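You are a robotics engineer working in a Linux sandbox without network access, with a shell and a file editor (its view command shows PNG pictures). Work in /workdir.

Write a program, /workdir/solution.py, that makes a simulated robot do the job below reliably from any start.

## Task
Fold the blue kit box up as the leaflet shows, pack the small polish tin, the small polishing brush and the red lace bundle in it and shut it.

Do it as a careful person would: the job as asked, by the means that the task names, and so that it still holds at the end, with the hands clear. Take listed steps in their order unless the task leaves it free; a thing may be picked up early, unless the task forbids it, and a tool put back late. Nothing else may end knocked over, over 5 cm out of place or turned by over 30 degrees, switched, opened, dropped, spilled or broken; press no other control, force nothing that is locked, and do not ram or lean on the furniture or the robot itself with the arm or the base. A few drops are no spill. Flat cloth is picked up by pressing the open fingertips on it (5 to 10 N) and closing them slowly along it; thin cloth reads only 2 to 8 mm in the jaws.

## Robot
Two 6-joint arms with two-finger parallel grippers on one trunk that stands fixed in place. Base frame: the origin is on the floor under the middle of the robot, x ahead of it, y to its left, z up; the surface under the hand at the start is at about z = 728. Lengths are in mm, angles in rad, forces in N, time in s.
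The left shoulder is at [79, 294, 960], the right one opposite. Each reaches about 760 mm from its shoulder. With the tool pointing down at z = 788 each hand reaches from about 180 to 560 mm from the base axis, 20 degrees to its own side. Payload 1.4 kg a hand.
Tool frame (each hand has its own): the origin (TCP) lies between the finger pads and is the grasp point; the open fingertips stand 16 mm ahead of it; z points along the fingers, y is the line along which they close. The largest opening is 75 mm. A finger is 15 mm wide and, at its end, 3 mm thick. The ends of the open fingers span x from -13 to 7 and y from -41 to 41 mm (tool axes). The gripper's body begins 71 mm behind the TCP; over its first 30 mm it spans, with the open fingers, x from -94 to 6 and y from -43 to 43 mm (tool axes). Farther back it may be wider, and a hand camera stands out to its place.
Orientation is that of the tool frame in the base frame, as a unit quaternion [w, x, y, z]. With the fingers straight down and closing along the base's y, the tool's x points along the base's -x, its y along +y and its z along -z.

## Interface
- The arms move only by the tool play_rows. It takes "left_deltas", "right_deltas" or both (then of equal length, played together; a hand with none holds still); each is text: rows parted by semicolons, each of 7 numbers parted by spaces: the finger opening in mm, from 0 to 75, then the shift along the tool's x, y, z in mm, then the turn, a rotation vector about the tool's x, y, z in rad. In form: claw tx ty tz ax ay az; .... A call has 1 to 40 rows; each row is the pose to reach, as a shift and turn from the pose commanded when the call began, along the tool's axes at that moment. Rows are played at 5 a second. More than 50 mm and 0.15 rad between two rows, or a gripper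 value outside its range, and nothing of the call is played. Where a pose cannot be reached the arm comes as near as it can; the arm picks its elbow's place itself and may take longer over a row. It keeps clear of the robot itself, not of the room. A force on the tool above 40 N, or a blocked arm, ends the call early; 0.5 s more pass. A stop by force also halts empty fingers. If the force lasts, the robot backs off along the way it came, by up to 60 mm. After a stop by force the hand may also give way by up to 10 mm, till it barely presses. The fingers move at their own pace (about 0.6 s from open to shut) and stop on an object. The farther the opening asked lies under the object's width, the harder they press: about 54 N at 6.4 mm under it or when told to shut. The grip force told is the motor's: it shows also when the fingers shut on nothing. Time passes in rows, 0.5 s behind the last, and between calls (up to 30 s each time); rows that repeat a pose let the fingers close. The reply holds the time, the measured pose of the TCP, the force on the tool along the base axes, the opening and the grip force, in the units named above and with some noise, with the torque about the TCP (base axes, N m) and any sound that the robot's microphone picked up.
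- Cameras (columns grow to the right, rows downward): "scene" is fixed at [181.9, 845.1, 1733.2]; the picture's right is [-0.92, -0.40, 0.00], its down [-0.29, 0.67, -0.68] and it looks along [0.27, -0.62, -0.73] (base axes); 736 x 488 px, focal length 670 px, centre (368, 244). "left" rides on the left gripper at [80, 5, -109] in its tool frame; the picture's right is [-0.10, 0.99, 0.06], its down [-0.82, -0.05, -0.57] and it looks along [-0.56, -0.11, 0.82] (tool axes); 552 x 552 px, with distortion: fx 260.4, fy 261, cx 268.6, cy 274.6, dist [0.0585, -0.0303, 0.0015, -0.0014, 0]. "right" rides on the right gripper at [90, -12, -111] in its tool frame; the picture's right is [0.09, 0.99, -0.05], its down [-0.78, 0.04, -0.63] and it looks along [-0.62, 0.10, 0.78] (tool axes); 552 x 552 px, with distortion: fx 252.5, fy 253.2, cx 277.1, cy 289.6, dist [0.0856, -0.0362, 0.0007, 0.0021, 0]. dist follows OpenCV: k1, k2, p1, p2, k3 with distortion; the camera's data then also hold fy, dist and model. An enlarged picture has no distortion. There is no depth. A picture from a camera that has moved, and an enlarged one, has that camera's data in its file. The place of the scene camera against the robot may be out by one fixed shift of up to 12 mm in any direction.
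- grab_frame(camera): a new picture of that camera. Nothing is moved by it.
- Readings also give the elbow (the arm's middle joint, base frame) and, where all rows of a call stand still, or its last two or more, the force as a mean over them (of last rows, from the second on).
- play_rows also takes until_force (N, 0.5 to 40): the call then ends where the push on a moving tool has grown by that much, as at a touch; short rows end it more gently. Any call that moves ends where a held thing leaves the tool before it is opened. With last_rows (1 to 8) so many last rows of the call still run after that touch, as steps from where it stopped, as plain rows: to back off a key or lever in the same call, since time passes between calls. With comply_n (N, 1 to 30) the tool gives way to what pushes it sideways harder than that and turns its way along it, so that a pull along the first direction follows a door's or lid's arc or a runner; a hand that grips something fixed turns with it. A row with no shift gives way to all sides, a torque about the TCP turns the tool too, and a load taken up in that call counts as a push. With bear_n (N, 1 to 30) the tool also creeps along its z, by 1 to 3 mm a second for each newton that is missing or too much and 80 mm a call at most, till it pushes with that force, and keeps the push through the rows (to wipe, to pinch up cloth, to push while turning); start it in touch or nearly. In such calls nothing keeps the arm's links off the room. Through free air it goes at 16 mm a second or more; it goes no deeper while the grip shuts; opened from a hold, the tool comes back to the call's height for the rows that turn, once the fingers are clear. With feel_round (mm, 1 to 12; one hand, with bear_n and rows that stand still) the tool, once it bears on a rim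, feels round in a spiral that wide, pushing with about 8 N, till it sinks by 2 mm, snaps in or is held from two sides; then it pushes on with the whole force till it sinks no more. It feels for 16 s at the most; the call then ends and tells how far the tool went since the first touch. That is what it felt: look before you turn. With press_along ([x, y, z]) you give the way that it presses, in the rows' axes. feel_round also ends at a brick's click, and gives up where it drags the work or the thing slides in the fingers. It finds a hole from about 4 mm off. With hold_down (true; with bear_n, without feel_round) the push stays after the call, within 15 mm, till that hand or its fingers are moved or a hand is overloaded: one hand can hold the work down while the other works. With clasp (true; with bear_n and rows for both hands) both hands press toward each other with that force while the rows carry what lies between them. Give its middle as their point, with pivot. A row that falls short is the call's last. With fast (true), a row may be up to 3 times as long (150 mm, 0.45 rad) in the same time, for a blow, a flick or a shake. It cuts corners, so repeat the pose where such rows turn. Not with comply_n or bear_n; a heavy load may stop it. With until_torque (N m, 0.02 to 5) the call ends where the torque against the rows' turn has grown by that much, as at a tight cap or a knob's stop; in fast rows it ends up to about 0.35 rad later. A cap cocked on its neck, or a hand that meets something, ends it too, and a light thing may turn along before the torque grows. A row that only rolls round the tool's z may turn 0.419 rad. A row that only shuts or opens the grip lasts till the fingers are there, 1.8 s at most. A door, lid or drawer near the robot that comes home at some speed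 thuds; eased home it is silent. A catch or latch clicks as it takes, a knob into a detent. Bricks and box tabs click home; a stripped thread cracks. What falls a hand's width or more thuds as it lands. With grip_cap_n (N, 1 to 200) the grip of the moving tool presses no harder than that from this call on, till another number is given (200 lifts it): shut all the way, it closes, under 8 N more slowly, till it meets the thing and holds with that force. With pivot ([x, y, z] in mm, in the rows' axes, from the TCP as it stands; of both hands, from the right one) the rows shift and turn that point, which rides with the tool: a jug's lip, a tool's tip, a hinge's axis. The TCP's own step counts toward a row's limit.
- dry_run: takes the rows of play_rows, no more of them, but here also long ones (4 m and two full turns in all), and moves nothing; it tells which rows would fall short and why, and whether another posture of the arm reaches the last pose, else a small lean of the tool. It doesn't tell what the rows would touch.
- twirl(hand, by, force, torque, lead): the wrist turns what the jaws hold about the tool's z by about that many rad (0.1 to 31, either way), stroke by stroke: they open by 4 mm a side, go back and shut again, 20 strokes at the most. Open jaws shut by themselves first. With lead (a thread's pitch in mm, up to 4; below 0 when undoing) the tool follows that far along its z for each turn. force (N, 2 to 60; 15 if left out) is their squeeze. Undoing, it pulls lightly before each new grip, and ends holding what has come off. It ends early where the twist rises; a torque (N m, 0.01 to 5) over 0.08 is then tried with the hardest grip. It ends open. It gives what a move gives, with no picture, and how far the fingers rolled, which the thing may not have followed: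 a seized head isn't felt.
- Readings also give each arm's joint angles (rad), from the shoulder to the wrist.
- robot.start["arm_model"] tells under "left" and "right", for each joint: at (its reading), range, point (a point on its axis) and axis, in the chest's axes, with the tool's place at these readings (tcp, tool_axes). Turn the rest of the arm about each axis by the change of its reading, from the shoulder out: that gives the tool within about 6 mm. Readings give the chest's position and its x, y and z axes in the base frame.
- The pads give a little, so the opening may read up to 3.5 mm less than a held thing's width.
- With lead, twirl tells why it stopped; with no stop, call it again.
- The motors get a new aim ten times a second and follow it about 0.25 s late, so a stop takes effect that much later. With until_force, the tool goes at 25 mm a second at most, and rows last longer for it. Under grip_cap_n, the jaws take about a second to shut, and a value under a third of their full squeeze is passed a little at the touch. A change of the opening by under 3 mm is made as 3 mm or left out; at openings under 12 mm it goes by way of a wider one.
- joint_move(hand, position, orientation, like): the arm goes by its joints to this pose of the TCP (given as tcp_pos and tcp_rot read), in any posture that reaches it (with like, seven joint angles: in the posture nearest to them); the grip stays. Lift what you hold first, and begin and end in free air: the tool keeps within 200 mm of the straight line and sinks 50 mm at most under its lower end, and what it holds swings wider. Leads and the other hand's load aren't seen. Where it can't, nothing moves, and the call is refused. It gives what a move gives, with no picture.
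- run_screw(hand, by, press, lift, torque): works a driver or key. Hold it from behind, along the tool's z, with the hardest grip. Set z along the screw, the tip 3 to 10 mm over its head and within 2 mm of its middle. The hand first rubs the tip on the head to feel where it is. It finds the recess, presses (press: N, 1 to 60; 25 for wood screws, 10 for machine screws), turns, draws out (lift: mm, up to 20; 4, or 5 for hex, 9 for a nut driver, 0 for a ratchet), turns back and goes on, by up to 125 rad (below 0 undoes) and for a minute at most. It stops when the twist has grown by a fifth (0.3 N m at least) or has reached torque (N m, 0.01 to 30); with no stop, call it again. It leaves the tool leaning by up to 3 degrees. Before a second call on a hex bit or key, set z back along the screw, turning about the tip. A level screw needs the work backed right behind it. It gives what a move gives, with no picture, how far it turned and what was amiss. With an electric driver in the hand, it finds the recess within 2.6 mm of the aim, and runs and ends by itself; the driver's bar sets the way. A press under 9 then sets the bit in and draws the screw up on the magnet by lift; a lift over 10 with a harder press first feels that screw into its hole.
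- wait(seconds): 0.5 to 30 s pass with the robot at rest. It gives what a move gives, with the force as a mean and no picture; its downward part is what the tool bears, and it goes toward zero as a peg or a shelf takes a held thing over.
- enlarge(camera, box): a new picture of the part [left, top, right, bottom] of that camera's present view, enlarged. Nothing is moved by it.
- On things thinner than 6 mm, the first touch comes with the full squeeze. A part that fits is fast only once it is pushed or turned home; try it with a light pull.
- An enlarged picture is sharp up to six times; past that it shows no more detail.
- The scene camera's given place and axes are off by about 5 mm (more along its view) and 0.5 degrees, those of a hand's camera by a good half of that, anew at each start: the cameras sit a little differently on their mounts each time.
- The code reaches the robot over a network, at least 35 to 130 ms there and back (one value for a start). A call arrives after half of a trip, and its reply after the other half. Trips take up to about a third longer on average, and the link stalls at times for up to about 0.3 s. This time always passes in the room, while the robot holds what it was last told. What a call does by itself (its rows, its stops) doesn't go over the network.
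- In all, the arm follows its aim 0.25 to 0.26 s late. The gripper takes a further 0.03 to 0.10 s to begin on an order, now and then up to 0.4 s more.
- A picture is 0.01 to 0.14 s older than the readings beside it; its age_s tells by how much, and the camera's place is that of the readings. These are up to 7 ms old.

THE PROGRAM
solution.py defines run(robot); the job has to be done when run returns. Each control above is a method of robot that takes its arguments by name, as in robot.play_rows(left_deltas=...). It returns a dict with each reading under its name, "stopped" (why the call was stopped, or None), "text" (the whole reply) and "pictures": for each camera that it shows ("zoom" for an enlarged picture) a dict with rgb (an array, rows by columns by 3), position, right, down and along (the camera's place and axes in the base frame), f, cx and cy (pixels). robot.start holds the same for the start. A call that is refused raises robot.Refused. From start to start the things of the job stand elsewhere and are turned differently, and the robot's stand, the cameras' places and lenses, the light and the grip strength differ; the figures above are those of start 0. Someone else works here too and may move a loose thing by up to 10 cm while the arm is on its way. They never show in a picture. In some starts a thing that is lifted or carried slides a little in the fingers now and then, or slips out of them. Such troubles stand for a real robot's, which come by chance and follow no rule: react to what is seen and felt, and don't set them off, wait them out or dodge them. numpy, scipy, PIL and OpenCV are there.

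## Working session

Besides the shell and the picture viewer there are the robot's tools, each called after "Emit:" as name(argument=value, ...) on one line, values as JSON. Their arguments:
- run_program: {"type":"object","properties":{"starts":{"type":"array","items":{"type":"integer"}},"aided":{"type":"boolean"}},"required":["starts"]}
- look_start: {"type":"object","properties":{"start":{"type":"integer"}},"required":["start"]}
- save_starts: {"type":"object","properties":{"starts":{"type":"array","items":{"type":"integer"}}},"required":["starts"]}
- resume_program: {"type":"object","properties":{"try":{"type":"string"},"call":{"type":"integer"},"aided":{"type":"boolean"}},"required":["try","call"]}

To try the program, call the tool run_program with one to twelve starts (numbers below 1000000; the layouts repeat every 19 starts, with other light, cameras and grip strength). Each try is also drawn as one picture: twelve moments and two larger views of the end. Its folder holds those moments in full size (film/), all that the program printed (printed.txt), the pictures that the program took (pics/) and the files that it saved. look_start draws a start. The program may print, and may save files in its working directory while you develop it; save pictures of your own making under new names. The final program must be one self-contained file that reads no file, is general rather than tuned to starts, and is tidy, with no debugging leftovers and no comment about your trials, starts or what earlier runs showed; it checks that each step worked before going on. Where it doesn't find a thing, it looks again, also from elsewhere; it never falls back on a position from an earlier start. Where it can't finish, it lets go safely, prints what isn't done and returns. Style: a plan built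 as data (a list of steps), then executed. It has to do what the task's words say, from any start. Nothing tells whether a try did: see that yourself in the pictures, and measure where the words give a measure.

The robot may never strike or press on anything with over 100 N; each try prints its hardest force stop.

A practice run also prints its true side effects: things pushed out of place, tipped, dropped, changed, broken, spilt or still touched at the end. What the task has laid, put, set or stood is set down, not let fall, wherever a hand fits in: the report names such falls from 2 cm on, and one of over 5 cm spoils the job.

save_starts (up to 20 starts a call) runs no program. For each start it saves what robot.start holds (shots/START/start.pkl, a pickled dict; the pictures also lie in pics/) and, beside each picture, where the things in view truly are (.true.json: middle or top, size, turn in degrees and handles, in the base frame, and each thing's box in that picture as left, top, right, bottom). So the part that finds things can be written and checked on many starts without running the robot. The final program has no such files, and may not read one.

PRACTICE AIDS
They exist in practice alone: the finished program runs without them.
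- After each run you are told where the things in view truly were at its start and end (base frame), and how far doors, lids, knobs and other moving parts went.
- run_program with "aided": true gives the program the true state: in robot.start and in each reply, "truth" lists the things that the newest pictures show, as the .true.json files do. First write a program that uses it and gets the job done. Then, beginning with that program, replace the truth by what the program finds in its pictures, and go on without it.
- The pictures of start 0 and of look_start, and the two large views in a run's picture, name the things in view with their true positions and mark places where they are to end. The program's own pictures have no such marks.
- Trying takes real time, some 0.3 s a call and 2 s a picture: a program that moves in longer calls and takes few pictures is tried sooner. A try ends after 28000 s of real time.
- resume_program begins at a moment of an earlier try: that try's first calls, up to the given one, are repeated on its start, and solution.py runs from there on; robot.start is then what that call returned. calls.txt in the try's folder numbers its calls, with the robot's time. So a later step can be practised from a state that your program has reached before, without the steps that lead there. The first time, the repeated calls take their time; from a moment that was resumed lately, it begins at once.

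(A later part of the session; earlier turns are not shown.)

```bash
cd /workdir && cat src/a_core.py
```

```text
"""Folds a flat mailer box, packs three shoe-care things in it and shuts it."""
from contextlib import suppress
from dataclasses import dataclass, field, replace
from itertools import product

import cv2
import numpy as np
from scipy.linalg import block_diag
from scipy.spatial.transform import Rotation

LEFT, RIGHT = HANDS = ('left', 'right')
OTHER = {LEFT: RIGHT, RIGHT: LEFT}
SIDE = {LEFT: 1.0, RIGHT: -1.0}
X, Y, Z = np.eye(3)


class Failed(Exception):
    """A step did not have the effect that it should have."""


# ---------------------------------------------------------------- geometry

def vec(*values):
    return np.array(values, float)


def unit(v):
    return np.asarray(v, float) / np.linalg.norm(v)


def exp(turn):
    return cv2.Rodrigues(np.asarray(turn, float))[0]


def log(matrix):
    return Rotation.from_matrix(matrix).as_rotvec()


def rot(axis, degrees):
    return exp(unit(axis) * np.radians(degrees))


def wrap(degrees):
    return (degrees + 180) % 360 - 180


def limit(v, size):
    return v * min(1.0, size / (np.linalg.norm(v) + 1e-9))


# -------------------------------------------------------------------- arms

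TIP = 16.0                                  # from the TCP to the fingertips
WRIST_TO_TIP = vec(44, 0, 166.3 + TIP)
DOWN = np.diag([-1.0, 1.0, -1.0])
STIFFNESS = vec(80, 80, 80, 10, 10, 10) * 1e3               # N mm / rad
FRICTION = vec([6.5, 21, 10, 13, 10, 11], [5.5, 21, 17, 13, 11, 11]) * 1e-3
JOINT_LOW = vec(-2.0, -1.5, 0.38, -1.53, -1.53, -2.05)
JOINT_HIGH = vec(2.0, 2.0, 3.04, 1.53, 1.53, 2.05)

# What parts the readings from the true pose, and the spread of each part.
OFFSET, LASH, SAG, GAIN, MOUNT, LENS = (slice(i, i + 6) for i in range(0, 36, 6))
ERROR_SPREAD = np.r_[[.03] * 6, [.001] * 6, .002, .002, .002, .015, .015, .02, [.012] * 6,
                     8, 8, 8, .008, .008, .008, 2.5, 2.5, 2.5, .005, .005, .005]
ERROR_MEAN = np.r_[[0] * 6, -.0026, -.001, 0, -.0005, -.001, -.001, [0] * 24]


@dataclass
class Goal:
    """Where the point between the fingertips is to be, and what it is to press with."""
    tip: np.ndarray
    axes: np.ndarray
    gap: float
    force: np.ndarray = field(default_factory=lambda: np.zeros(3))

    @property
    def tcp(self):
        return self.tip - TIP * self.axes[:, 2]

    def steps_to(self, other, step, turn):
        return 1 + int(max(np.linalg.norm(other.tip - self.tip) / step, np.linalg.norm(other.force - self.force) / 2,
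                           np.linalg.norm(log(self.axes.T @ other.axes)) / turn))

    def towards(self, other, share):
        return Goal(self.tip + (other.tip - self.tip) * share,
                    self.axes @ exp(log(self.axes.T @ other.axes) * share), other.gap,
                    self.force + (other.force - self.force) * share)

    def shifted(self, by=0):
        return replace(self, tip=self.tip + by, force=np.zeros(3))

    def drawn_back(self, by):
        return self.shifted(-by * self.axes[:, 2])

    def raised_to(self, level):
        return self.shifted(Z * max(0, level - self.tip[2]))


class Arm:
    """One arm's kinematics, its calibration and what it was last told."""

    def __init__(self, name, reply):
        self.name, self.side = name, SIDE[name]
        self.foot = vec(60, 300 * self.side, 960)
        self.error = ERROR_MEAN.copy()
        self.friction = FRICTION.copy()
        self.sense = np.zeros(6)
        self.read(reply)
        self.command = Goal(*self.forward(self.joints), self.gap)
        self.goal = Goal(*self.pose(), float(np.clip(self.gap, 0, 75)))

    def read(self, reply):
        self.posture = [float(angle) for angle in reply[self.name + '_joint angles']]
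        q, s = self.posture, self.side
        self.joints = vec(-s * q[0], q[1], q[3], q[4], s * (q[5] - np.pi / 2), s * q[6])
        self.gap = reply[self.name + '_opening']

    def chain(self, q):
        """A point on each joint's axis, the axes, and the pose of the fingertips."""
        swing = exp(Z * q[0])
        shoulder = self.foot + swing @ vec(20, 0, 0)
        elbow = shoulder + swing @ exp(Y * q[1]) @ vec(0, 0, 264)
        cuff = elbow + swing @ exp(Y * (q[1] + q[2] - np.pi / 2)) @ vec(245, 0, 60)
        pitch = swing @ exp(Y * (q[1] + q[2] + q[3] - np.pi))
        wrist = cuff - 74 * pitch[:, 2]
        axes = pitch @ exp(X * q[4]) @ exp(Z * q[5]) @ DOWN
        return (np.array([self.foot, shoulder, elbow, cuff, wrist, wrist]),
                np.array([Z, swing[:, 1], swing[:, 1], swing[:, 1], pitch[:, 0], -axes[:, 2]]),
                wrist + axes @ WRIST_TO_TIP, axes)

    def forward(self, q):
        return self.chain(q)[2:]

    def inverse(self, tip, axes):
        wrist = tip - axes @ WRIST_TO_TIP - self.foot
        swing = np.arctan2(wrist[1], wrist[0])
        back = exp(-Z * swing)
        m = back @ axes @ DOWN
        pitch = np.arctan2(m[0, 2], m[2, 2])
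        x, _, z = back @ wrist + exp(Y * pitch) @ vec(0, 0, 74) - vec(20, 0, 0)
        upper, fore = 264, np.hypot(245, 60)
        bend = np.arccos(np.clip((x * x + z * z - upper ** 2 - fore ** 2) / (2 * upper * fore), -1, 1))
        lift = np.arctan2(x, z) - np.arctan2(fore * np.sin(bend), upper + fore * np.cos(bend))
        elbow = bend + np.arctan2(60, 245)
        return vec(swing, lift, elbow, pitch + np.pi - lift - elbow,
                   -np.arcsin(np.clip(m[1, 2], -1, 1)), np.arctan2(m[1, 0], m[1, 1]))

    def jacobian(self, q):
        points, directions, tip, _ = self.chain(q)
        return np.cross(directions, tip - points).T

    def causes(self, q, sense):
        """What each joint's misreading grows with: nothing, direction, load and angle."""
        p, directions, _, axes = self.chain(q)
        masses = [(1, 1.47, (p[1] + p[2]) / 2), (2, .98, (p[2] + p[3]) / 2), (3, .47, p[4]),
                  (4, .4, p[4]), (5, .7, p[4] + axes @ vec(10, 0, 85))]
        load = sum((np.cross(at - p, -.00981 * kg * Z) * directions).sum(1) * (np.arange(6) <= link)
                   for link, kg, at in masses)
        return np.array([np.ones(6), sense, load, q - vec(-.6 * self.side, .6, 1.6, .5, 0, 0)])

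    def misreading(self, q, sense):
        return (self.causes(q, sense) * self.error[:24].reshape(4, 6)).sum(0)

    def pose(self, q=None, sense=None):
        """The true pose of the fingertips at these readings (the latest, if none are given)."""
        q, sense = (self.joints, self.sense) if q is None else (q, sense)
        tip, axes = self.forward(q + self.misreading(q, sense))
        shift, turn = self.error[MOUNT][:3], exp(self.error[MOUNT][3:])
        return self.foot + shift + turn @ (tip - self.foot), turn @ axes

    def sensitivity(self, q, sense, point):
        """How a point on the hand shifts and turns with each of the errors."""
        points, directions, _, axes = self.chain(q)
        joints, one, none = np.c_[np.cross(directions, point - points), directions].T, np.eye(3), np.zeros((3, 3))
        return np.hstack([joints * cause for cause in self.causes(q, sense)]
                         + [np.block([[one, np.cross(one, point - self.foot).T, axes, none], [none, one, none, axes]])])

    def solve(self, goal):
        """The readings at which the fingertips truly are at the goal."""
        shift, turn = self.error[MOUNT][:3], exp(self.error[MOUNT][3:])
        q = self.inverse(self.foot + turn.T @ (goal.tip - self.foot - shift), turn.T @ goal.axes)
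        return q - self.misreading(q - self.error[OFFSET], self.sense)

    def strain(self, goal):
        """0 where the goal is reached with ease; grows as joints near their ends or the hand the robot's body."""
        q = self.solve(goal)
        return (100 * np.maximum(np.maximum(q - JOINT_HIGH, JOINT_LOW - q) + (0, 0, .15, .06, .06, .06), 0).sum()
                + max(12 - body_clearance(self.balls(goal)), 0))

    def eased(self, goal):
        """The goal, with the hand leaning back as far as the wrist needs it to."""
        for _ in range(12):
            q = self.solve(goal)
            if q[3] < JOINT_HIGH[3] - .05 and q[2] > JOINT_LOW[2] + .1:
                break
            goal = replace(goal, axes=rot(exp(Z * q[0]) @ Y, -3) @ goal.axes)
        return goal

    def compliance(self):
        """How far the fingertips give way to a force."""
        j = self.jacobian(self.joints)
        return j / STIFFNESS @ j.T

    def lag(self):
        return self.goal.tip - self.pose()[0]

    def orders(self, goals):
        """Poses to command so that the soft, sticking joints follow the goals."""
        last, out = self.solve(self.goal), []
        for goal in goals:
            q = self.solve(goal)
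            self.sense = np.clip(self.sense + (q - last) / .002, -1, 1)
            last = q = self.solve(goal)
            lead = (self.friction[0] * (1 + self.sense) - self.friction[1] * (1 - self.sense)) / 2
            order = q + lead + goal.force @ self.jacobian(q) / STIFFNESS
            out.append(Goal(*self.forward(np.clip(order, JOINT_LOW, JOINT_HIGH)), goal.gap))
        return out

    def rows(self, orders):
        origin, axes = self.command.tcp, self.command.axes
        return ';'.join(' '.join(f'{v:.5f}' for v in (np.clip(order.gap, 0, 75), *(order.tcp - origin) @ axes, *log(axes.T @ order.axes)))
                        for order in orders)

    def learn_friction(self):
        """After a free move: how far each joint came to rest short of its order."""
        short = (self.inverse(self.command.tip, self.command.axes) - self.joints) * self.sense
        for j in np.flatnonzero(np.abs(self.sense) == 1):
            way = int(self.sense[j] < 0)
            self.friction[way, j] += .3 * np.clip(short[j] - self.friction[way, j], -.006, .006)

    def balls(self, goal):
        """Spheres (x, y, z, radius) that cover the hand and the forearm."""
        half = goal.gap / 2
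        local = [(-44, 0, -131, 35), (-44, 0, -181, 36), (20, 0, -124, 12), (55, 0, -131, 12), (90, 0, -134, 24)]
        for s in (1, -1):
            local += [(-3, s * (half + 2), -8, 8), (-12, s * (half + 4), -31, 14), (-25, s * (half + 4), -61, 22),
                      (-80, s * (half + 6), -76, 14), (-15, s * 30, -91, 25), (-70, s * 30, -91, 25)]
        local = np.array(local)
        p, directions = self.chain(self.inverse(goal.tip, goal.axes))[:2]
        links = [p[4] + 60 * directions[4], (p[3] + p[4]) / 2, *np.linspace(p[3], p[2], 7)]
        return np.r_[np.c_[local[:, :3] @ goal.axes.T + goal.tip, local[:, 3]], np.c_[links, [36] * 9]]


def body_clearance(balls):
    """The room between spheres and the plate that the arms stand on."""
    ahead, off = balls[:, 0] - 170, np.maximum(792 - balls[:, 2], balls[:, 2] - 864)
    return (np.hypot(np.maximum(ahead, 0), np.maximum(off, 0)) - balls[:, 3]).min()


def clearance(a, b):
    return (np.linalg.norm(a[:, None, :3] - b[None, :, :3], axis=2) - a[:, None, 3] - b[None, :, 3]).min()


def subdivide(starts, paths, step, turn):
    """Cuts the hands' paths into short steps, as many for one hand as for the other."""
    fine = {hand: [starts[hand]] for hand in paths}
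    for i in range(max(map(len, paths.values()))):
        legs = {hand: (fine[hand][-1], path[min(i, len(path) - 1)]) for hand, path in paths.items()}
        count = max(a.steps_to(b, step, turn) for a, b in legs.values())
        for hand, (a, b) in legs.items():
            fine[hand] += [a.towards(b, (k + 1) / count) for k in range(count)]
    return {hand: path[1:] for hand, path in fine.items()}


class Rig:
    """Moves both arms in true base-frame coordinates."""

    def __init__(self, robot):
        self.robot = robot
        self.arms = {hand: Arm(hand, robot.start) for hand in HANDS}
        self.clicks = 0

    def read(self, reply):
        for arm in self.arms.values():
            arm.read(reply)
        self.clicks += reply['text'].count('click')
        return reply

    def wait(self, seconds):
        self.read(self.robot.wait(seconds=seconds))

    def move(self, paths, step=20, turn=.08, hold=1):
        """Takes each hand through its list of goals; the hands keep in step."""
        orders = {}
        for hand, path in subdivide({hand: arm.goal for hand, arm in self.arms.items()}, paths, step, turn).items():
            orders[hand] = self.arms[hand].orders(path)
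            orders[hand] += orders[hand][-1:] * hold
            self.arms[hand].goal = path[-1]
        rows = subdivide({hand: arm.command for hand, arm in self.arms.items()}, orders, 46, .145)
        for first in range(0, max(map(len, rows.values())), 40):
            self.play({hand: rows[hand][first:first + 40] for hand in rows})

    def play(self, rows):
        reply = self.read(self.robot.play_rows(**{hand + '_deltas': self.arms[hand].rows(rows[hand]) for hand in rows}))
        short = [line for line in reply['text'].splitlines() if 'out of reach' in line]
        for hand, path in rows.items():
            arm = self.arms[hand]
            arm.command = path[-1]
            if reply['stopped'] or any(line.startswith(hand) for line in short):
                arm.command = Goal(*arm.forward(arm.joints), arm.goal.gap)
                arm.goal = Goal(*arm.pose(), arm.goal.gap)
        if reply['stopped'] or short:
            raise Failed(f'a move was cut short ({reply["stopped"] or short[0]})')

    def travel(self, goals, level, hold=2):
        """Takes the hands up to a level, across with the wrists turning the way they can, and down to the goals."""
        paths = {}
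        for hand, goal in goals.items():
            arm = self.arms[hand]
            start, end = (arm.eased(g.raised_to(level)) for g in (arm.goal, goal))
            postures = np.linspace(arm.inverse(start.tip, start.axes), arm.inverse(end.tip, end.axes), 4)
            paths[hand] = [arm.eased(Goal(tip, arm.forward(q)[1], gap)) for tip, q, gap in
                           zip(np.linspace(start.tip, end.tip, 4), postures, [start.gap] + [end.gap] * 3)] + [goal]
        self.move(paths, step=28, turn=.12, hold=hold)

    def realign(self, hand):
        """After a stop the commanded pose is known only roughly; a joint move sets it afresh."""
        order = self.arms[hand].command
        self.read(self.robot.joint_move(hand=hand, position=order.tcp.tolist(), like=self.arms[hand].posture,
                                        orientation=np.roll(Rotation.from_matrix(order.axes).as_quat(), 1).tolist()))
```

```bash
cd /workdir && cat src/b_box.py src/c_view.py
```

```text
# ----------------------------------------------------------- the box's shape
#
# Box frame: the origin is on the table under the middle of the floor, X runs along
# the front wall to the right, Y from the front wall to the lid, and Z is up.

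CARD = 3.0
BLANK_MIDDLE = vec(0, 54, 0)


def flipped(outline):
    return [(-x, y) for x, y in reversed(outline)]


def symmetric(half):
    return half + flipped(half)


def cut_blank():
    """For each panel: the panel it hangs on, a point on the crease, its axis, and the convex outline."""
    panels = {
        'floor': (None, (0, 0), X, symmetric([(96.5, -66.5), (96.5, 66.5)])),
        'front wall': ('floor', (0, -66.5), -X, symmetric([(98, -111.5), (98, -66.5)])),
        'wall top': ('front wall', (0, -111.5), -X, symmetric([(94, -118.5), (94, -111.5)])),
        'inner wall': ('wall top', (0, -118.5), -X, symmetric([(90.3, -160.6), (94, -118.5)])),
        'back wall': ('floor', (0, 66.5), X, symmetric([(96.5, 66.5), (96.5, 111.5)])),
        'lid': ('back wall', (0, 111.5), X, symmetric([(92.3, 111.5), (92.3, 234.5)])),
        'flap': ('lid', (0, 234.5), X, symmetric([(87, 234.5), (76, 270.8)]))}
    for hand, drawn in (RIGHT, list), (LEFT, flipped):
        s, side = -SIDE[hand], hand + ' side'
        panels.update({
            side: ('floor', (96.5 * s, 0), -s * Y, drawn([(96.5, -63.5), (141.5, -63.5), (141.5, 63.5), (96.5, 63.5)])),
            hand + ' front ear': (side, (0, -63.2), -X, drawn(
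                [(99.6, -121.3), (129.5, -121.3), (139.7, -102), (139.7, -63.2), (99.6, -63.2)])),
            hand + ' back ear': (side, (0, 63.2), X, drawn(
                [(99.6, 63.2), (139.7, 63.2), (139.7, 96), (129.5, 115.3), (99.6, 115.3)])),
            hand + ' wing': ('lid', (92.3 * s, 0), -s * Y, drawn(
                [(92.3, 118), (98, 119.5), (104, 123), (110, 128.5), (116, 136), (129, 159), (129, 213.5),
                 (92.3, 227.5)])),
            hand + ' tab': ('inner wall', (0, -160.6), -X, drawn([(36, -160.6), (38, -163.6), (68, -163.6), (70, -160.6)]))})
    return panels


class Panel:
    """One rigid piece of the blank, with points spread along the rims of its two faces."""

    def __init__(self, parent, point, axis, outline):
        self.parent, self.point, self.axis = parent, vec(*point, CARD / 2), axis
        corners = np.c_[outline, np.zeros(len(outline))]
        runs = np.roll(corners, -1, 0) - corners
        self.corners = np.r_[corners, corners + CARD * Z]
        self.normals = np.array([np.cross(unit(run), Z) for run in runs])
        self.bounds = (self.normals * corners).sum(1)
        rim = [(corner + run * (k + .5) / count + z * Z, unit(run))
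               for corner, run in zip(corners, runs) for count in [int(np.linalg.norm(run) / 5)]
               for k in range(count) for z in (0, CARD)]
        self.rim, self.tangents = map(np.array, zip(*rim))

    def covers(self, points):
        return (points @ self.normals.T <= self.bounds).all(-1)


PANELS = {name: Panel(*data) for name, data in cut_blank().items()}
CREASES = [name for name in PANELS if name != 'floor' and not name.endswith('tab')]
ON_CREASE = {name: np.any([other.covers(panel.rim + .5 * np.cross(panel.tangents, Z)) for key, other in PANELS.items()
                           if key == panel.parent or other.parent == name], 0) for name, panel in PANELS.items()}


def lineage(name):
    """The creases that move a panel."""
    return [] if name == 'floor' else lineage(PANELS[name].parent) + [name]


class Box:
    """Where the box stands and how far each crease is folded, in degrees."""

    def __init__(self, origin, yaw, angles=None):
        self.origin, self.yaw = np.array(origin, float), yaw
        self.angles = dict(angles or dict.fromkeys(CREASES, 0.0))

    @property
    def axes(self):
        return rot(Z, self.yaw)

    @property
    def middle(self):
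        return self.origin + self.axes @ BLANK_MIDDLE

    def spread(self, points):
        """Points on the table, from the box frame to the base frame."""
        return points @ self.axes[:2, :2].T + self.origin[:2]

    def is_near(self, other, shift, turn):
        return np.linalg.norm((self.origin - other.origin)[:2]) < shift and abs(wrap(self.yaw - other.yaw)) < turn

    def with_middle(self, middle, yaw):
        return Box(middle - rot(Z, yaw) @ BLANK_MIDDLE, wrap(yaw), self.angles)

    def frames(self):
        """For each panel the turn and the shift that take it from the drawing to the base frame."""
        frames = {None: (self.axes, self.origin)}
        for name, panel in PANELS.items():
            turn, shift = frames[panel.parent]
            fold = rot(panel.axis, self.angles.get(name, 0))
            frames[name] = turn @ fold, shift + turn @ (panel.point - fold @ panel.point)
        del frames[None]
        return frames

    def solids(self):
        return [PANELS[name].corners @ turn.T + shift for name, (turn, shift) in self.frames().items()]

    def cast(self, eye, targets):
        """How far toward each target the card is first met (1 is there), and whether on a blue face."""
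        nearest, blue = np.full(targets.shape[:-1], np.inf), np.zeros(targets.shape[:-1], bool)
        for name, (turn, shift) in self.frames().items():
            start, rays = (eye - shift) @ turn, (targets - eye) @ turn
            for z in (0, CARD):
                far = (z - start[2]) / (rays[..., 2] + 1e-12)
                hit = PANELS[name].covers(start + rays * far[..., None]) & (far > 0) & (far < nearest)
                nearest[hit], blue[hit] = far[hit], (z > 0) == (start[2] > 0)
        return nearest, blue

    def edges(self, view, names=PANELS):
        """Where a view should show blue end: points, the way out of the blue in the picture, and panels."""
        frames, eye = self.frames(), view.camera()[0]
        points = np.concatenate([PANELS[n].rim @ frames[n][0].T + frames[n][1] for n in names])
        tangents = np.concatenate([PANELS[n].tangents @ frames[n][0].T for n in names])
        creased = np.concatenate([ON_CREASE[n] for n in names])
        owners = np.concatenate([[n] * len(PANELS[n].rim) for n in names])
        across = np.cross(tangents, points - eye)
        across *= (np.linalg.norm(points - eye, axis=1) / np.linalg.norm(across, axis=1) / view.focal[0])[:, None]
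        nearest, blue = self.cast(eye, points + vec(-2.2, -.7, 0, .7, 2.2)[:, None, None] * across)
        blue |= creased & (np.abs(nearest - 1) < .02)
        bare = np.where(creased, np.isinf(nearest), ~blue)
        sign = (blue[:2].all(0) & bare[3:].all(0)) * 1.0 - (blue[3:].all(0) & bare[:2].all(0))
        pixels = view.project(points)
        keep = (sign != 0) & (nearest[2] > .99) & (sample(view.free, pixels) > .99)
        out = (view.project(points + sign[:, None] * across) - pixels)[keep]
        return points[keep], out / np.linalg.norm(out, axis=1)[:, None], owners[keep]


# ---------------------------------------------------------------- pictures

def sample(image, pixels):
    """The image at these pixel positions, 0 outside it."""
    if not pixels.size:
        return np.zeros(pixels.shape[:-1])
    grid = pixels.astype(np.float32).reshape(-1, pixels.shape[-2], 2)
    return cv2.remap(image, grid, None, cv2.INTER_LINEAR).reshape(pixels.shape[:-1] + image.shape[2:])


def blur(image, sigma):
    return cv2.GaussianBlur(image.astype(np.float32), (0, 0), sigma)


def fill(image, points, value=1):
    cv2.fillConvexPoly(image, cv2.convexHull(np.rint(np.clip(points, -4000, 4000) * 8).astype(np.int32)), value, shift=3)


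class Grid:
    """A square raster over the table; columns run along the base's x, rows along its y."""

    def __init__(self, middle, reach, cell):
        self.cell, self.corner = cell, np.asarray(middle[:2], float) - reach
        steps = [np.arange(0, 2 * r, cell) for r in np.broadcast_to(reach, 2)]
        self.xy = np.stack(np.meshgrid(*steps), -1) + self.corner
        self.shape = self.xy.shape[:2]

    def at(self, z):
        return np.dstack([self.xy, np.full(self.shape, z)])

    def cells(self, points):
        return (points[..., :2] - self.corner) / self.cell

    def paint(self, solids):
        image = np.zeros(self.shape, np.float32)
        for solid in solids:
            fill(image, self.cells(solid))
        return image


class View:
    """A hand camera's picture, with the arm's readings at that moment."""

    def __init__(self, picture, arm, other):
        self.arm, self.joints, self.sense = arm, arm.joints, arm.sense
        tip, axes = arm.forward(arm.joints)
        self.eye = (picture['position'] - tip) @ axes
        self.lens = axes.T @ np.array([picture[k] for k in ('right', 'down', 'along')]).T
        self.focal, self.centre = vec(picture['f'], picture.get('fy', picture['f'])), vec(picture['cx'], picture['cy']) - .5
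        self.distortion = picture.get('dist', np.zeros(5))
        self.wobble = np.zeros(6)           # this picture's own error of pose
        self.rgb = blur(picture['rgb'], .7)
        self.free = self.unhidden(other)
        red, blue = self.rgb[..., 0], self.rgb[..., 2]
        tint = np.log((blue + 4) / (red + 4))
        seen = tint[self.free > 0]
        card = np.clip(np.median(seen[seen > np.percentile(seen, 99) - .3]), .5, 1.1)
        wood = np.median(np.r_[seen[seen < card - .9], card - 1.2])
        self.tint = ((tint - wood) / (card - wood)).astype(np.float32)      # 0 on wood, 1 on card
        self.near_blue = cv2.dilate(self.tint, np.ones((5, 5)))
        self.blueness = (blue - np.exp(wood) * red).astype(np.float32)

    def unhidden(self, other):
        """1 where the picture shows neither this hand nor the other arm."""
        free, half = np.ones(self.rgb.shape[:2], np.float32), self.arm.gap / 2
        finger = [(5, -1, 1), (5, 4, 1), (-6, -1, 1), (-6, 4, 1), (9, -2, -30), (8, 14, -40), (6, -4, -80), (6, 26, -80),
                  (-60, -2, -68), (-60, 24, -68)]
        parts = [[(x, s * (half + y), z) for x, y, z in finger] for s in (1, -1)]
        parts += [[(x, y, z) for x in (8, -94) for y in (-62, 0, 62) for z in (-76, -150)]]
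        for part in parts:
            fill(free, self.pixels((part - self.eye) @ self.lens), 0)
        eye, axes = self.camera()
        for *middle, radius in other.balls(Goal(*other.pose(), other.gap)):
            local = (middle - eye) @ axes
            if local[2] > radius:
                ring = np.array([rot(local, a) @ unit(np.cross(local, X)) for a in range(0, 360, 30)])
                fill(free, self.pixels(local + (radius + 6) * ring), 0)
        return cv2.erode(free, np.ones((9, 9)), borderValue=0)

    def camera(self):
        tip, axes = self.arm.pose(self.joints, self.sense)
        error = self.arm.error[LENS]
        return (tip + axes @ (self.eye + error[:3]) + self.wobble[:3],
                exp(self.wobble[3:]) @ axes @ exp(error[3:]) @ self.lens)

    def pixels(self, local):
        k1, k2, p1, p2, k3 = self.distortion
        x, y = np.moveaxis(local[..., :2] / np.maximum(local[..., 2:], 1), -1, 0)
        r = np.minimum(x * x + y * y, 2.6)
        gain, near = 1 + k1 * r + k2 * r ** 2 + k3 * r ** 3, r < 2.6
        return self.centre + self.focal * np.stack([x * gain + near * (2 * p1 * x * y + p2 * (r + 2 * x * x)),
                                                    y * gain + near * (2 * p2 * x * y + p1 * (r + 2 * y * y))], -1)

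    def project(self, points):
        eye, axes = self.camera()
        return self.pixels((points - eye) @ axes)

    def shadow(self, points, z):
        """Where the lines of sight through the points meet the level z."""
        eye = self.camera()[0]
        return eye + (points - eye) * (eye[2] - z) / np.maximum(eye[2] - points[..., 2:], 20)

    def find_edges(self, pixels, out, reach):
        """How far along its way out the blue ends near each pixel, and whether it does."""
        steps = np.arange(-reach - 2.5, reach + 2.6, .5)
        lines = pixels[:, None] + out[:, None] * steps[:, None]
        blue, tint, free = (sample(image, lines) for image in (self.blueness, self.tint, self.free))
        drop = (blue[:, 2:-6] - blue[:, 6:-2]) / (np.abs(blue[:, :-8]) + 8)
        real = (tint[:, :-8] > .65) & (tint[:, :-8] - tint[:, 7:-1] > .22) & (tint[:, 7:-1] < .68) & (free[:, 8:] > .5)
        merit = (drop * real * (1 - .5 * (steps[4:-4] / reach) ** 2))[:, 1:-1]
        row, best = np.arange(len(pixels)), merit.argmax(1) + 1
        before, peak, after = (drop[row, best + k] for k in (-1, 0, 1))
        nudge = np.clip((before - after) / (2 * (before - 2 * peak + after) - 1e-6), -1, 1)
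        return steps[4:-4][best] + .5 * nudge, merit[row, best - 1] > .15


# ------------------------------------------------------------ finding the box

WOBBLE = vec(.4, .4, .4, .002, .002, .002)


def match_silhouette(box, views, reach, turns):
    """The box, shifted and turned so that it covers most blue and least else in the views."""
    grid = Grid(box.origin, reach + 290, 5)
    stencil, best = Grid(box.origin, 290, 5), (-np.inf, box)
    maps = [sample(np.interp(v.tint, (.2, .45, .65, .85), (-1, -.2, -.2, 1)).astype(np.float32) * v.free,
                   v.project(grid.at(box.origin[2]))) for v in views]
    for turn in turns:
        turned = Box(box.origin, wrap(box.yaw + turn), box.angles)
        solids = turned.solids()
        cuts = np.cumsum([len(solid) for solid in solids])[:-1]
        score = sum(cv2.matchTemplate(
            image, stencil.paint(np.split(v.shadow(np.concatenate(solids), box.origin[2]), cuts)), cv2.TM_CCORR)
            for v, image in zip(views, maps))
        _, top, _, cell = cv2.minMaxLoc(score)
        if top > best[0]:
            turned.origin[:2] += vec(*cell) * grid.cell - reach
            best = top, turned
    return best[1], best[0] * grid.cell ** 2


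def support(box, views, names=PANELS, reach=2):
    """How many edge points of these panels the views should show, how many they do, and how many have no blue near."""
    counts = np.zeros(3)
    for view in views:
        points, out, _ = box.edges(view, names)
        pixels = view.project(points)
        counts += len(points), view.find_edges(pixels, out, reach)[1].sum(), (sample(view.near_blue, pixels) < .55).sum()
    return counts


def merit(box, views, names=PANELS, reach=2):
    return support(box, views, names, reach) @ (-.3, 1, -2)


def scan_crease(box, views, crease):
    """If the views do not bear out the crease's angle, sets it to the one that they bear out best."""
    names, guess, merits = [n for n in PANELS if crease in lineage(n)], box.angles[crease], {}
    due, met, _ = support(box, views, names)
    if met < .7 * due - 3:
        for box.angles[crease] in np.arange(-24, 125, 4):
            merits[box.angles[crease]] = merit(box, views, names, 3) - .03 * abs(box.angles[crease] - guess)
        box.angles[crease] = float(max(merits, key=merits.get))


class Fit:
    """Least squares over the box, each view's wobble and, if asked for, the errors of both arms."""

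    def __init__(self, box, views, spread, doubts=None):
        self.box, self.views = box, views
        self.arms = list(doubts or ())
        blocks = [np.diag(np.r_[spread] ** 2.0), *(doubts or {}).values()]
        blocks += [np.diag((WOBBLE if doubts else 2 * WOBBLE) ** 2)] * len(views)
        ends = np.cumsum([len(block) for block in blocks])
        self.parts = {key: slice(a, b) for key, a, b in zip([box, *self.arms, *views], [0, *ends], ends)}
        self.prior = self.weight = block_diag(*map(np.linalg.inv, blocks))
        self.change = np.zeros(ends[-1])

    def slopes(self, view, points, out, owners):
        """How far each point moves along its way in the picture, for each unknown."""
        pixels = view.project(points + np.r_[np.zeros((1, 3)), .01 * np.eye(3)][:, None])
        pull = 100 * ((pixels[1:] - pixels[0]) * out).sum(-1).T
        slopes, frames = np.zeros((len(points), len(self.change))), self.box.frames()
        slopes[:, :3], slopes[:, 3] = pull, np.radians(np.cross(points - self.box.origin, pull)[:, 2])
        for k, crease in enumerate(CREASES):
            (turn, shift), panel = frames[crease], PANELS[crease]
            moved = np.isin(owners, [n for n in PANELS if crease in lineage(n)])
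            slopes[:, 4 + k] = moved * np.radians(np.cross(points - turn @ panel.point - shift, pull) @ turn @ panel.axis)
        slopes[:, self.parts[view]] = -np.c_[pull, np.cross(points - view.camera()[0], pull)]
        if self.arms:
            slopes[:, self.parts[view.arm]] = slopes[:, self.parts[view]] @ view.arm.sensitivity(view.joints, view.sense, view.camera()[0])
        return slopes

    def solve(self, slopes, misses, scale):
        """One robust step that moves the points by their misses."""
        slopes, misses, step = np.concatenate(slopes), np.concatenate(misses), np.zeros(len(self.change))
        for width in (3 * scale, 1.5 * scale, scale, scale):
            weighted = slopes.T * (.1 / width ** 2 / (1 + ((misses - slopes @ step) / width) ** 2) ** 2)
            self.weight = self.prior + weighted @ slopes
            step = np.linalg.solve(self.weight, weighted @ misses - self.prior @ self.change)
        self.apply(step)

    def apply(self, step):
        self.change = self.change + step
        self.box.origin, self.box.yaw = self.box.origin + step[:3], self.box.yaw + step[3]
        for crease, more in zip(CREASES, step[4:]):
            self.box.angles[crease] += more
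        for arm in self.arms:
            arm.error = arm.error + step[self.parts[arm]]
        for view in self.views:
            view.wobble = view.wobble + step[self.parts[view]]

    def undo(self):
        self.apply(-self.change)

    def doubt(self, arm):
        return np.linalg.inv(self.weight)[self.parts[arm], self.parts[arm]]

    def touch(self, arm, height):
        """Takes in that the fingertips now stand this high over the table."""
        tip, slope = arm.pose()[0], np.zeros(len(self.change))
        slope[2] = -1
        slope[self.parts[arm]][:LENS.start] = arm.sensitivity(arm.joints, arm.sense, tip)[2, :LENS.start]
        self.weight = self.weight + np.outer(slope, slope) / .3 ** 2
        self.apply(np.linalg.solve(self.weight, slope) * (self.box.origin[2] + height - tip[2]) / .3 ** 2)

    def pull_to(self, sightings):
        """Roughly brings the box to where each view by itself shows it."""
        aims = {view: view.project(np.concatenate(seen.solids())) for view, seen in sightings.items()}
        for _ in range(4):
            slopes, misses = [], []
            for view, aim in aims.items():
                keep = sample(view.free, aim) > .5
                points = np.concatenate(self.box.solids())[keep]
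                for way in np.eye(2):
                    slopes.append(self.slopes(view, points, way, np.array(['floor'] * len(points))))
                    misses.append((aim[keep] - view.project(points)) @ way)
            self.solve(slopes, misses, max(8, np.abs(np.concatenate(misses)).mean()))

    def follow_edges(self, reaches):
        for reach in reaches:
            slopes, misses = [], []
            for view in self.views:
                points, out, owners = self.box.edges(view)
                miss, met = view.find_edges(view.project(points), out, reach)
                slopes.append(self.slopes(view, points[met], out[met], owners[met]))
                misses.append(miss[met])
            self.solve(slopes, misses, max(reach / 4, .7))


def fit_blank(guess, views, doubts, z_spread):
    """Fits the flat blank, which lies near the guess, together with the errors of the arms."""
    sightings = {view: match_silhouette(guess, [view], 60, range(-12, 13, 3)) for view in views}
    sightings = {view: box for view, (box, area) in sightings.items() if area > 9000}
    fit = Fit(guess, list(sightings), [300, 300, z_spread, 60] + [.01] * len(CREASES), doubts)
    if sightings:
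        fit.pull_to(sightings)
        fit.follow_edges((16, 12, 8, 5, 3, 3))
    return fit


def find_blank(views, doubts, z):
    """The fit of the flat blank, wherever and whichever way round it lies."""
    first = match_silhouette(Box((420, 0, z), 0), views, 320, range(0, 360, 6))[0]
    second = match_silhouette(first.with_middle(first.middle, first.yaw + 180), views, 60, range(-12, 13, 6))[0]
    merits = []
    for guess in first, second:
        fit = fit_blank(guess, views, doubts, 8)
        merits.append(support(guess, views)[1])
        fit.undo()
    if max(merits) < 200:
        raise Failed('the flat box is not seen')
    return fit_blank((first, second)[np.argmax(merits)], views, doubts, 8)


def refit_box(box, views, loose=()):
    """The box, drawn onto the edges near it."""
    box = Box(box.origin, box.yaw, box.angles)
    for view in views:
        view.wobble = np.zeros(6)
    Fit(box, views, [6, 6, .3, 3] + [10 if crease in loose else 4 for crease in CREASES]).follow_edges((10, 7, 5, 3, 3))
    return box


def measure_box(last, views, expected):
    """The box as the views show it: folded as expected or as before, in its place or, failing that, moved."""
    hoped, fits = Box(last.origin, last.yaw, {**last.angles, **expected}), []
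    for moved in False, True:
        for guess in (last, hoped) if expected else (last,):
            box = refit_box(match_silhouette(guess, views, 150, range(-69, 70, 3))[0] if moved else guess, views, expected)
            fits.append(Box(box.origin, box.yaw, box.angles))
            for crease in CREASES:
                scan_crease(box, views, crease)
            fits.append(refit_box(box, views))
        best = max(fits[::-1], key=lambda fit: merit(fit, views))
        due, met, _ = support(best, views)
        if met > max(.75 * due, 100):
            break
    if met < max(.45 * due, 100):
        raise Failed('the box is not seen clearly')
    return best
```

```bash
cd /workdir && cat src/d_things.py src/e_job.py
```

```text
# ------------------------------------------------- finding the things to pack

def ring(size, off, count):
    """Points round an upright capsule of this length and width, by so much outside its outline."""
    radius, half = size[1] / 2, (size[0] - size[1]) / 2
    along = np.arange(count // 2) / (count // 2) * (np.pi * radius + 2 * half)
    angle = np.minimum(along / radius, np.pi)
    x = half - np.maximum(along - np.pi * radius, 0) + (radius + off) * np.sin(angle)
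    return np.r_[(side := np.c_[x, -(radius + off) * np.cos(angle)]), -side]


def weakest(values, share):
    """The mean of the smallest values along the first axis."""
    return np.sort(values, axis=0)[:int(share * len(values))].mean(0)


def tin_likeness(probe, size):
    """A disc full of lettering, with a pale ring and a dark rim, on plain ground."""
    busy = weakest(probe('busy', np.r_[ring(size, -5, 12), ring(size, -17, 6)]), .5)
    rim, pale = (probe('light', ring(size, off, 16)) for off in (-.5, -4.3))
    return (4 * (busy - weakest(probe('busy', ring(size, 19, 16)), .85)) + weakest(pale - rim, .8) / 2
            + np.minimum(weakest(probe('light', ring(size, 13, 16)) - rim, .6), .15))


def brush_likeness(probe, size):
    """Plain, yellowish wood that is lighter than its bristles and the shade round it."""
    inner, outer = ring(size, -5, 20), ring(size, 2, 20)
    shade = np.minimum(probe('light', outer), probe('low', ring(size, -2, 20)))
    yellower = np.minimum(probe('yellow', inner) - probe('yellow', ring(size, 5, 20)), .25)
    return (weakest(np.minimum(probe('light', inner) - shade, .4) + yellower, .7)
            - 3 * probe('busy', ring(size, -13, 10)).mean(0) - probe('yellow', inner).std(0))


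def laces_likeness(probe, size):
    """Two red ends with a white band between them."""
    ends = probe('red', [(x, y) for x in (-27, -20, 20, 27) for y in (-8, 8)] + [(-35, 0), (35, 0)])
    band = probe('red', [(x, y) for x in (-8, 8) for y in (-8, 8)])
    return weakest(ends, .7) - np.maximum(probe('red', ring(size, 6, 16)).mean(0), band.mean(0) + .2)


def packed_likeness(probe, size):
    """Anything of that shape against the blue card."""
    return weakest(probe('bare', ring(size, -5, 20)), .8) - weakest(probe('bare', ring(size, 5, 20)), .8)


@dataclass(frozen=True)
class Thing:
    name: str
    size: tuple
    likeness: callable
    least: float            # the likeness under which it counts as not seen
    column: float           # where along the box it is packed

    @property
    def round(self):
        return self.size[0] == self.size[1]


TIN = Thing('polish tin', (51, 51, 19), tin_likeness, .12, 0)
BRUSH = Thing('polishing brush', (86, 30, 22), brush_likeness, .08, 55)
LACES = Thing('lace bundle', (80, 27, 18), laces_likeness, .3, 55)
THINGS = LACES, BRUSH, TIN


def likeness_maps(thing, views, grid, z, headings):
    """How much each cell looks like the thing at each heading, over the views that see it from above."""
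    margin = int(60 / grid.cell) + 1
    rows, columns = grid.shape
    reach = (vec(columns, rows) / 2 + margin) * grid.cell
    wide = Grid(grid.corner - margin * grid.cell + reach, reach, grid.cell)
    total, weights = np.zeros((len(headings), rows, columns)), np.full(grid.shape, .1)
    for view in views:
        points, eye = wide.at(z + thing.size[2] - 3), view.camera()[0]
        pixels = view.project(points)
        seen = cv2.distanceTransform(np.uint8(sample(view.free, pixels) > .5), cv2.DIST_L2, 3) * grid.cell
        steep = (eye[2] - z) / np.linalg.norm(eye - grid.at(z), axis=-1)
        weight = (seen[margin:-margin, margin:-margin] > thing.size[0] / 2) * np.clip(steep - .55, 0, 1) ** 2 * 5
        if not weight.any():
            continue
        red, green, blue = np.moveaxis(np.log(blur(sample(view.rgb, pixels), 1.3 / grid.cell) + 6), -1, 0)
        maps = {'light': green, 'yellow': (red + green) / 2 - blue, 'red': red - green,
                'bare': blur(sample(view.tint, pixels) < .6, 2 / grid.cell),
                'low': np.log(sample(view.rgb, view.project(wide.at(z + 4)))[..., 1] + 6),
                'busy': blur(np.minimum(np.hypot(*np.gradient(green)) / grid.cell, .06), 3 / grid.cell)}
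        for k, heading in enumerate(headings):
            def probe(kind, spots):
                spots = np.asarray(spots) @ rot(Z, heading)[:2, :2].T / grid.cell + margin + vec(columns - 1, rows - 1) / 2
                return np.array([cv2.getRectSubPix(maps[kind], (columns, rows), tuple(spot)) for spot in spots])
            total[k] += weight * thing.likeness(probe, thing.size)
        weights += weight
    return total / weights


@dataclass
class Place:
    """The middle of a thing's underside, and the heading of its long side."""
    at: np.ndarray
    heading: float

    def outline(self, thing, margin=0):
        return ring(thing.size, margin, 20) @ rot(Z, self.heading)[:2, :2].T + self.at[:2]


def find_thing(thing, views, grid, z, allowed=True):
    """Where on the grid the views show the thing, or None."""
    headings = np.arange(0, 180, 180 if thing.round else 10)
    for _ in range(2):
        maps = likeness_maps(thing, views, grid, z, headings) * allowed
        k, *cell = np.unravel_index(maps.argmax(), maps.shape)
        place = Place(vec(*grid.xy[tuple(cell)], z), headings[k])
        grid, headings, allowed = Grid(place.at, 6, 1), place.heading + np.arange(-8, 9, 2), True
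    return place if maps.max() > thing.least else None


def find_things(views, box, known):
    """The known places, and those of the other things that the views show beside the box."""
    grid, places = Grid((490, 20), vec(310, 570), 3), dict(known)
    for thing in [thing for thing in THINGS if thing not in known]:
        taken = box.solids() + [place.outline(other) for other, place in places.items()]
        place = find_thing(thing, views, grid, box.origin[2], distance_to(grid.paint(taken), grid) > 10)
        if place:
            places[thing] = place
    return places


def find_in_box(thing, views, box, others):
    """Where the views show the thing on the box's floor, beside the others' outlines, or None."""
    grid = Grid(box.origin, 90, 3)
    allowed = grid.paint([box.spread(symmetric([(80, -45), (80, 50)]))]) * (distance_to(grid.paint(others), grid) > 9)
    return find_thing(replace(thing, likeness=packed_likeness, least=.55), views, grid, box.origin[2] + CARD, allowed)


def distance_to(mask, grid):
    """How far each cell lies outside the mask; below 0 inside it."""
    return grid.cell * sum(sign * np.minimum(cv2.distanceTransform(np.uint8(part), cv2.DIST_L2, 5), 200)
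                           for sign, part in ((1, mask == 0), (-1, mask != 0)))


class TableMap:
    """How far each spot lies inside the table's edge, from what has to stay put, and from what may be tall."""
    grid = Grid((540, 0), vec(370, 620), 2.5)

    def __init__(self, views, box, places):
        grid = self.grid
        points, weights, lines, woods = grid.at(box.origin[2] + 4), [], [], []
        for view in views:
            pixels, eye = view.project(points), view.camera()[0]
            seen = cv2.erode(sample(view.free, pixels), np.ones((9, 9))) > .99
            weights.append(seen * np.clip((eye[2] - points[..., 2]) / np.linalg.norm(eye - points, axis=-1) - .4, 0, .25))
            light = np.log(blur(sample(view.rgb, pixels)[..., 0], .6) + 8)
            line = np.maximum(cv2.morphologyEx(light, cv2.MORPH_BLACKHAT, np.ones((7, 7))), 1.3 * np.hypot(*np.gradient(light)))
            lines.append(np.minimum(cv2.dilate(line, np.ones((3, 3))), .4))
            woods.append(sample(view.tint, pixels) < .2)
        line, wood = ((np.array(weights) * values).sum(0) / (sum(weights) + .01) for values in (lines, woods))
        loose = self.away_from(box.solids() + [place.outline(thing, 10) for thing, place in places.items()]) < 12
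        _, marks, sizes, _ = cv2.connectedComponentsWithStats(np.uint8((line > .13) & ~loose))
        lengths = sizes[:, 2:4].max(1) * grid.cell
        outlined = (marks > 0) & (lengths > 32)[marks]
        outlined |= grid.paint([grid.xy[marks == k] for k in np.flatnonzero((lengths > 32) & (lengths < 230))]) > 0
        bare = cv2.morphologyEx(np.uint8((wood > .6) & ~outlined | loose), cv2.MORPH_OPEN, np.ones((5, 5)))
        regions = cv2.connectedComponents(bare, connectivity=4)[1]
        bare = regions == regions[tuple(np.rint(grid.cells(box.middle)[::-1]).astype(int))]
        self.inland = -distance_to(grid.paint([grid.xy[bare & (wood > .6)]]), grid)
        self.room = distance_to((self.inland > 15) & ~bare, grid)
        self.headroom = distance_to(cv2.morphologyEx(np.uint8((wood < .6) & ~loose), cv2.MORPH_OPEN, np.ones((11, 11))), grid)

    def away_from(self, outlines):
        return distance_to(self.grid.paint(outlines), self.grid)

    def short(self, distances, points, least):
        """By how much the worst point of each set falls short of the least distance."""
        cells = np.clip(np.rint(self.grid.cells(points)).astype(int), 0, np.subtract(self.grid.shape[::-1], 1))
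        return np.maximum(least - distances[cells[..., 1], cells[..., 0]], 0).max(-1)


# ------------------------------------------------------- the hands at the box
#
# Poses are told in the box frame as for the right hand; for the left hand they are mirrored.

UPRIGHT = vec([0, -1, 0], [-1, 0, 0], [0, 0, -1])


def aim(lean=0, toward=0, spin=0):
    """Tool axes: the wrist leans toward one heading, and the jaws close along another."""
    return rot(Z, toward) @ rot(Y, lean) @ rot(Z, spin - toward) @ UPRIGHT


def pose(point, axes, gap=0, force=(0, 0, 0), at=(0, 0, 0)):
    """The goal that brings a spot of the hand (from between its fingertips, in tool axes) to the point."""
    return Goal(point - axes @ at, axes, gap, vec(*force))


def placed(frame, hand, goal):
    """The goal in the base frame."""
    mirror = frame.axes * (-SIDE[hand], 1, 1)
    return Goal(frame.origin + mirror @ goal.tip, mirror @ goal.axes * (1, -SIDE[hand], 1), goal.gap, mirror @ goal.force)


def both(value):
    return dict.fromkeys(HANDS, value)


TABLE_FRAME = Box((0, 0, 730), -90)
ASIDE = pose((330, 300, 200), aim())
LOOKOUTS = [pose((140, 100, 150), aim(20, 0, 100)), pose((135, -15, 115), aim(0, 0, 10))]


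class Job:
    """The robot and what it knows about the table."""

    def __init__(self, robot):
        self.rig = Rig(robot)
        self.arms = self.rig.arms
        self.doubts = {arm: np.diag(ERROR_SPREAD ** 2) for arm in self.arms.values()}
        self.box = self.table = self.turning_point = None
        self.places, self.stations = {}, {}

    def move(self, paths, **pace):
        self.rig.move({hand: [placed(self.box, hand, goal) for goal in path] for hand, path in paths.items()}, **pace)

    def travel(self, goals, level=90, hold=2):
        self.rig.travel({hand: placed(self.box, hand, goal) for hand, goal in goals.items()},
                        self.box.origin[2] + level, hold)

    def local(self, hand, vector):
        return vector @ self.box.axes * (-SIDE[hand], 1, 1)

    def where(self, hand, at=(0, 0, 0)):
        """Where a spot of the hand has got to."""
        tip, axes = self.arms[hand].pose()
        return self.local(hand, tip + axes * (1, -SIDE[hand], 1) @ at - self.box.origin)

    def follow(self, hand):
        """Takes the box to have moved with the hand that holds it."""
        goal, (tip, axes) = self.arms[hand].goal, self.arms[hand].pose()
        turn = np.degrees(log(axes @ goal.axes.T)[2])
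        origin = tip + rot(Z, turn) @ (self.box.origin - goal.tip)
        self.box = Box((*origin[:2], self.box.origin[2]), self.box.yaw + turn, self.box.angles)

    def hold_down(self, hand, force):
        """Sets the hand down on the card under it and presses."""
        goal = self.arms[hand].goal
        goal = goal.shifted(Z * (self.box.origin[2] + CARD - goal.tip[2]))
        self.rig.move({hand: [goal, replace(goal, force=-force * Z)]}, step=6)

    def ease_off(self, hand):
        goal = self.arms[hand].goal
        self.rig.move({hand: [goal.shifted(), goal.shifted(15 * Z)]}, step=6)

    def snap(self, hands=HANDS):
        """Pictures from hands that have come to rest in free air."""
        views = []
        for hand in hands:
            self.arms[hand].learn_friction()
            picture = self.rig.robot.grab_frame(camera=hand)['pictures'][hand]
            views.append(View(picture, self.arms[hand], self.arms[OTHER[hand]]))
        return views

    def look_from(self, poses, frame, level=90):
        views = []
        for goal in poses:
            self.rig.travel({hand: arm.eased(placed(frame, hand, goal)) for hand, arm in self.arms.items()},
                            frame.origin[2] + level, hold=4)
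            views += self.snap()
        return views

    def look(self, expected):
        """Measures the box anew, beginning with the expected angles of the creases that were worked on."""
        for _ in range(2):
            last, views = self.box, self.look_from(LOOKOUTS, self.box)
            self.box = measure_box(last, views, expected)
            if self.box.is_near(last, 25, 10):
                break
        return views

    def outlines(self, but=None):
        return [place.outline(thing) for thing, place in self.places.items() if thing is not but]

    def expect_card(self, hands, thickness=CARD):
        for hand in hands:
            if not thickness - 2.2 < self.arms[hand].gap < thickness + 4:
                raise Failed(f'the {hand} jaws read {self.arms[hand].gap:.1f} mm where they should hold {thickness:.0f} mm of card')

    def let_go(self):
        """Stops pressing, opens the jaws and draws the hands back."""
        rests = {hand: Goal(*arm.pose(), arm.goal.gap) for hand, arm in self.arms.items()}
        loose = {hand: replace(rests[hand], gap=min(arm.gap + 14 * (arm.gap > 1), 75)) for hand, arm in self.arms.items()}
        clear = {hand: arm.eased(loose[hand].drawn_back(35).raised_to(TABLE_FRAME.origin[2] + 90)) for hand, arm in self.arms.items()}
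        for goals in rests, loose, clear:
            with suppress(Failed, self.rig.robot.Refused):
                self.rig.move({hand: [goal] for hand, goal in goals.items()}, step=10, hold=3)
        for hand in HANDS:
            with suppress(self.rig.robot.Refused):
                self.rig.realign(hand)


class Push:
    """Moves a hand against a resistance, adding the force that its lag asks for."""

    def __init__(self, job, hand, gain=.6):
        self.job, self.hand, self.gain, self.extra = job, hand, gain, np.zeros(3)

    def to(self, goal, low, high, axes=np.eye(3), hold=1):
        """The force is kept between low and high along the axes."""
        force = np.clip(goal.force @ axes + self.extra, low, high)
        self.go(replace(goal, force=axes @ force), hold)
        arm, ways = self.job.arms[self.hand], self.job.local(self.hand, np.eye(3)) @ axes
        give = ways.T @ arm.compliance() @ ways
        wanted = give @ force + self.gain * arm.lag() @ ways
        for k in [0, 1, 2] * 30:
            force[k] = np.clip(force[k] + (wanted[k] - give[k] @ force) / give[k, k], low[k], high[k])
        self.extra = force - goal.force @ axes

    def go(self, goal, hold):
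        self.job.move({self.hand: [goal]}, step=6, hold=hold)


class BracedPush(Push):
    """A push that the other hand takes up; the goals move along with that hand."""

    def __init__(self, job, hand):
        super().__init__(job, hand, .5)
        self.brace = job.arms[OTHER[hand]]
        self.start = self.brace.pose()

    def go(self, goal, hold):
        goal, (tip, axes) = placed(self.job.box, self.hand, goal), self.brace.pose()
        turn = exp(Z * log(axes @ self.start[1].T))
        goal.tip[:2] = (tip + turn @ (goal.tip - self.start[0]))[:2]
        self.job.rig.move({self.hand: [goal], self.brace.name: [replace(self.brace.goal, force=vec(*-goal.force[:2], -8))]},
                          step=6, hold=2)


class Hinge:
    """A crease as the hands meet it."""

    def __init__(self, point, axis, flat):
        self.point, self.axis, self.flat = vec(*point), axis, flat

    def axes(self, angle):
        """Outward along the panel, the way that it folds, and along the crease."""
        out = rot(self.axis, angle) @ self.flat
        return np.c_[out, np.cross(self.axis, out), self.axis]

    def at(self, angle, out, ahead=0, along=0):
        return self.point + self.axes(angle) @ (out, ahead, along)

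    def swing(self, goal, angle):
        turn = rot(self.axis, angle)
        return Goal(self.point + turn @ (goal.tip - self.point), turn @ goal.axes, goal.gap, turn @ goal.force)


SIDE_HINGE = Hinge((96.5, 0, 1.5), -Y, X)
FRONT_HINGE = Hinge((0, -66.5, 1.5), -X, -Y)
BACK_HINGE = Hinge((0, 66.5, 1.5), X, Y)
WING_HINGE = Hinge((92.3, 180, 1.5), -Y, X)
FINGER_BACK = (0, 1.5, 0)
```

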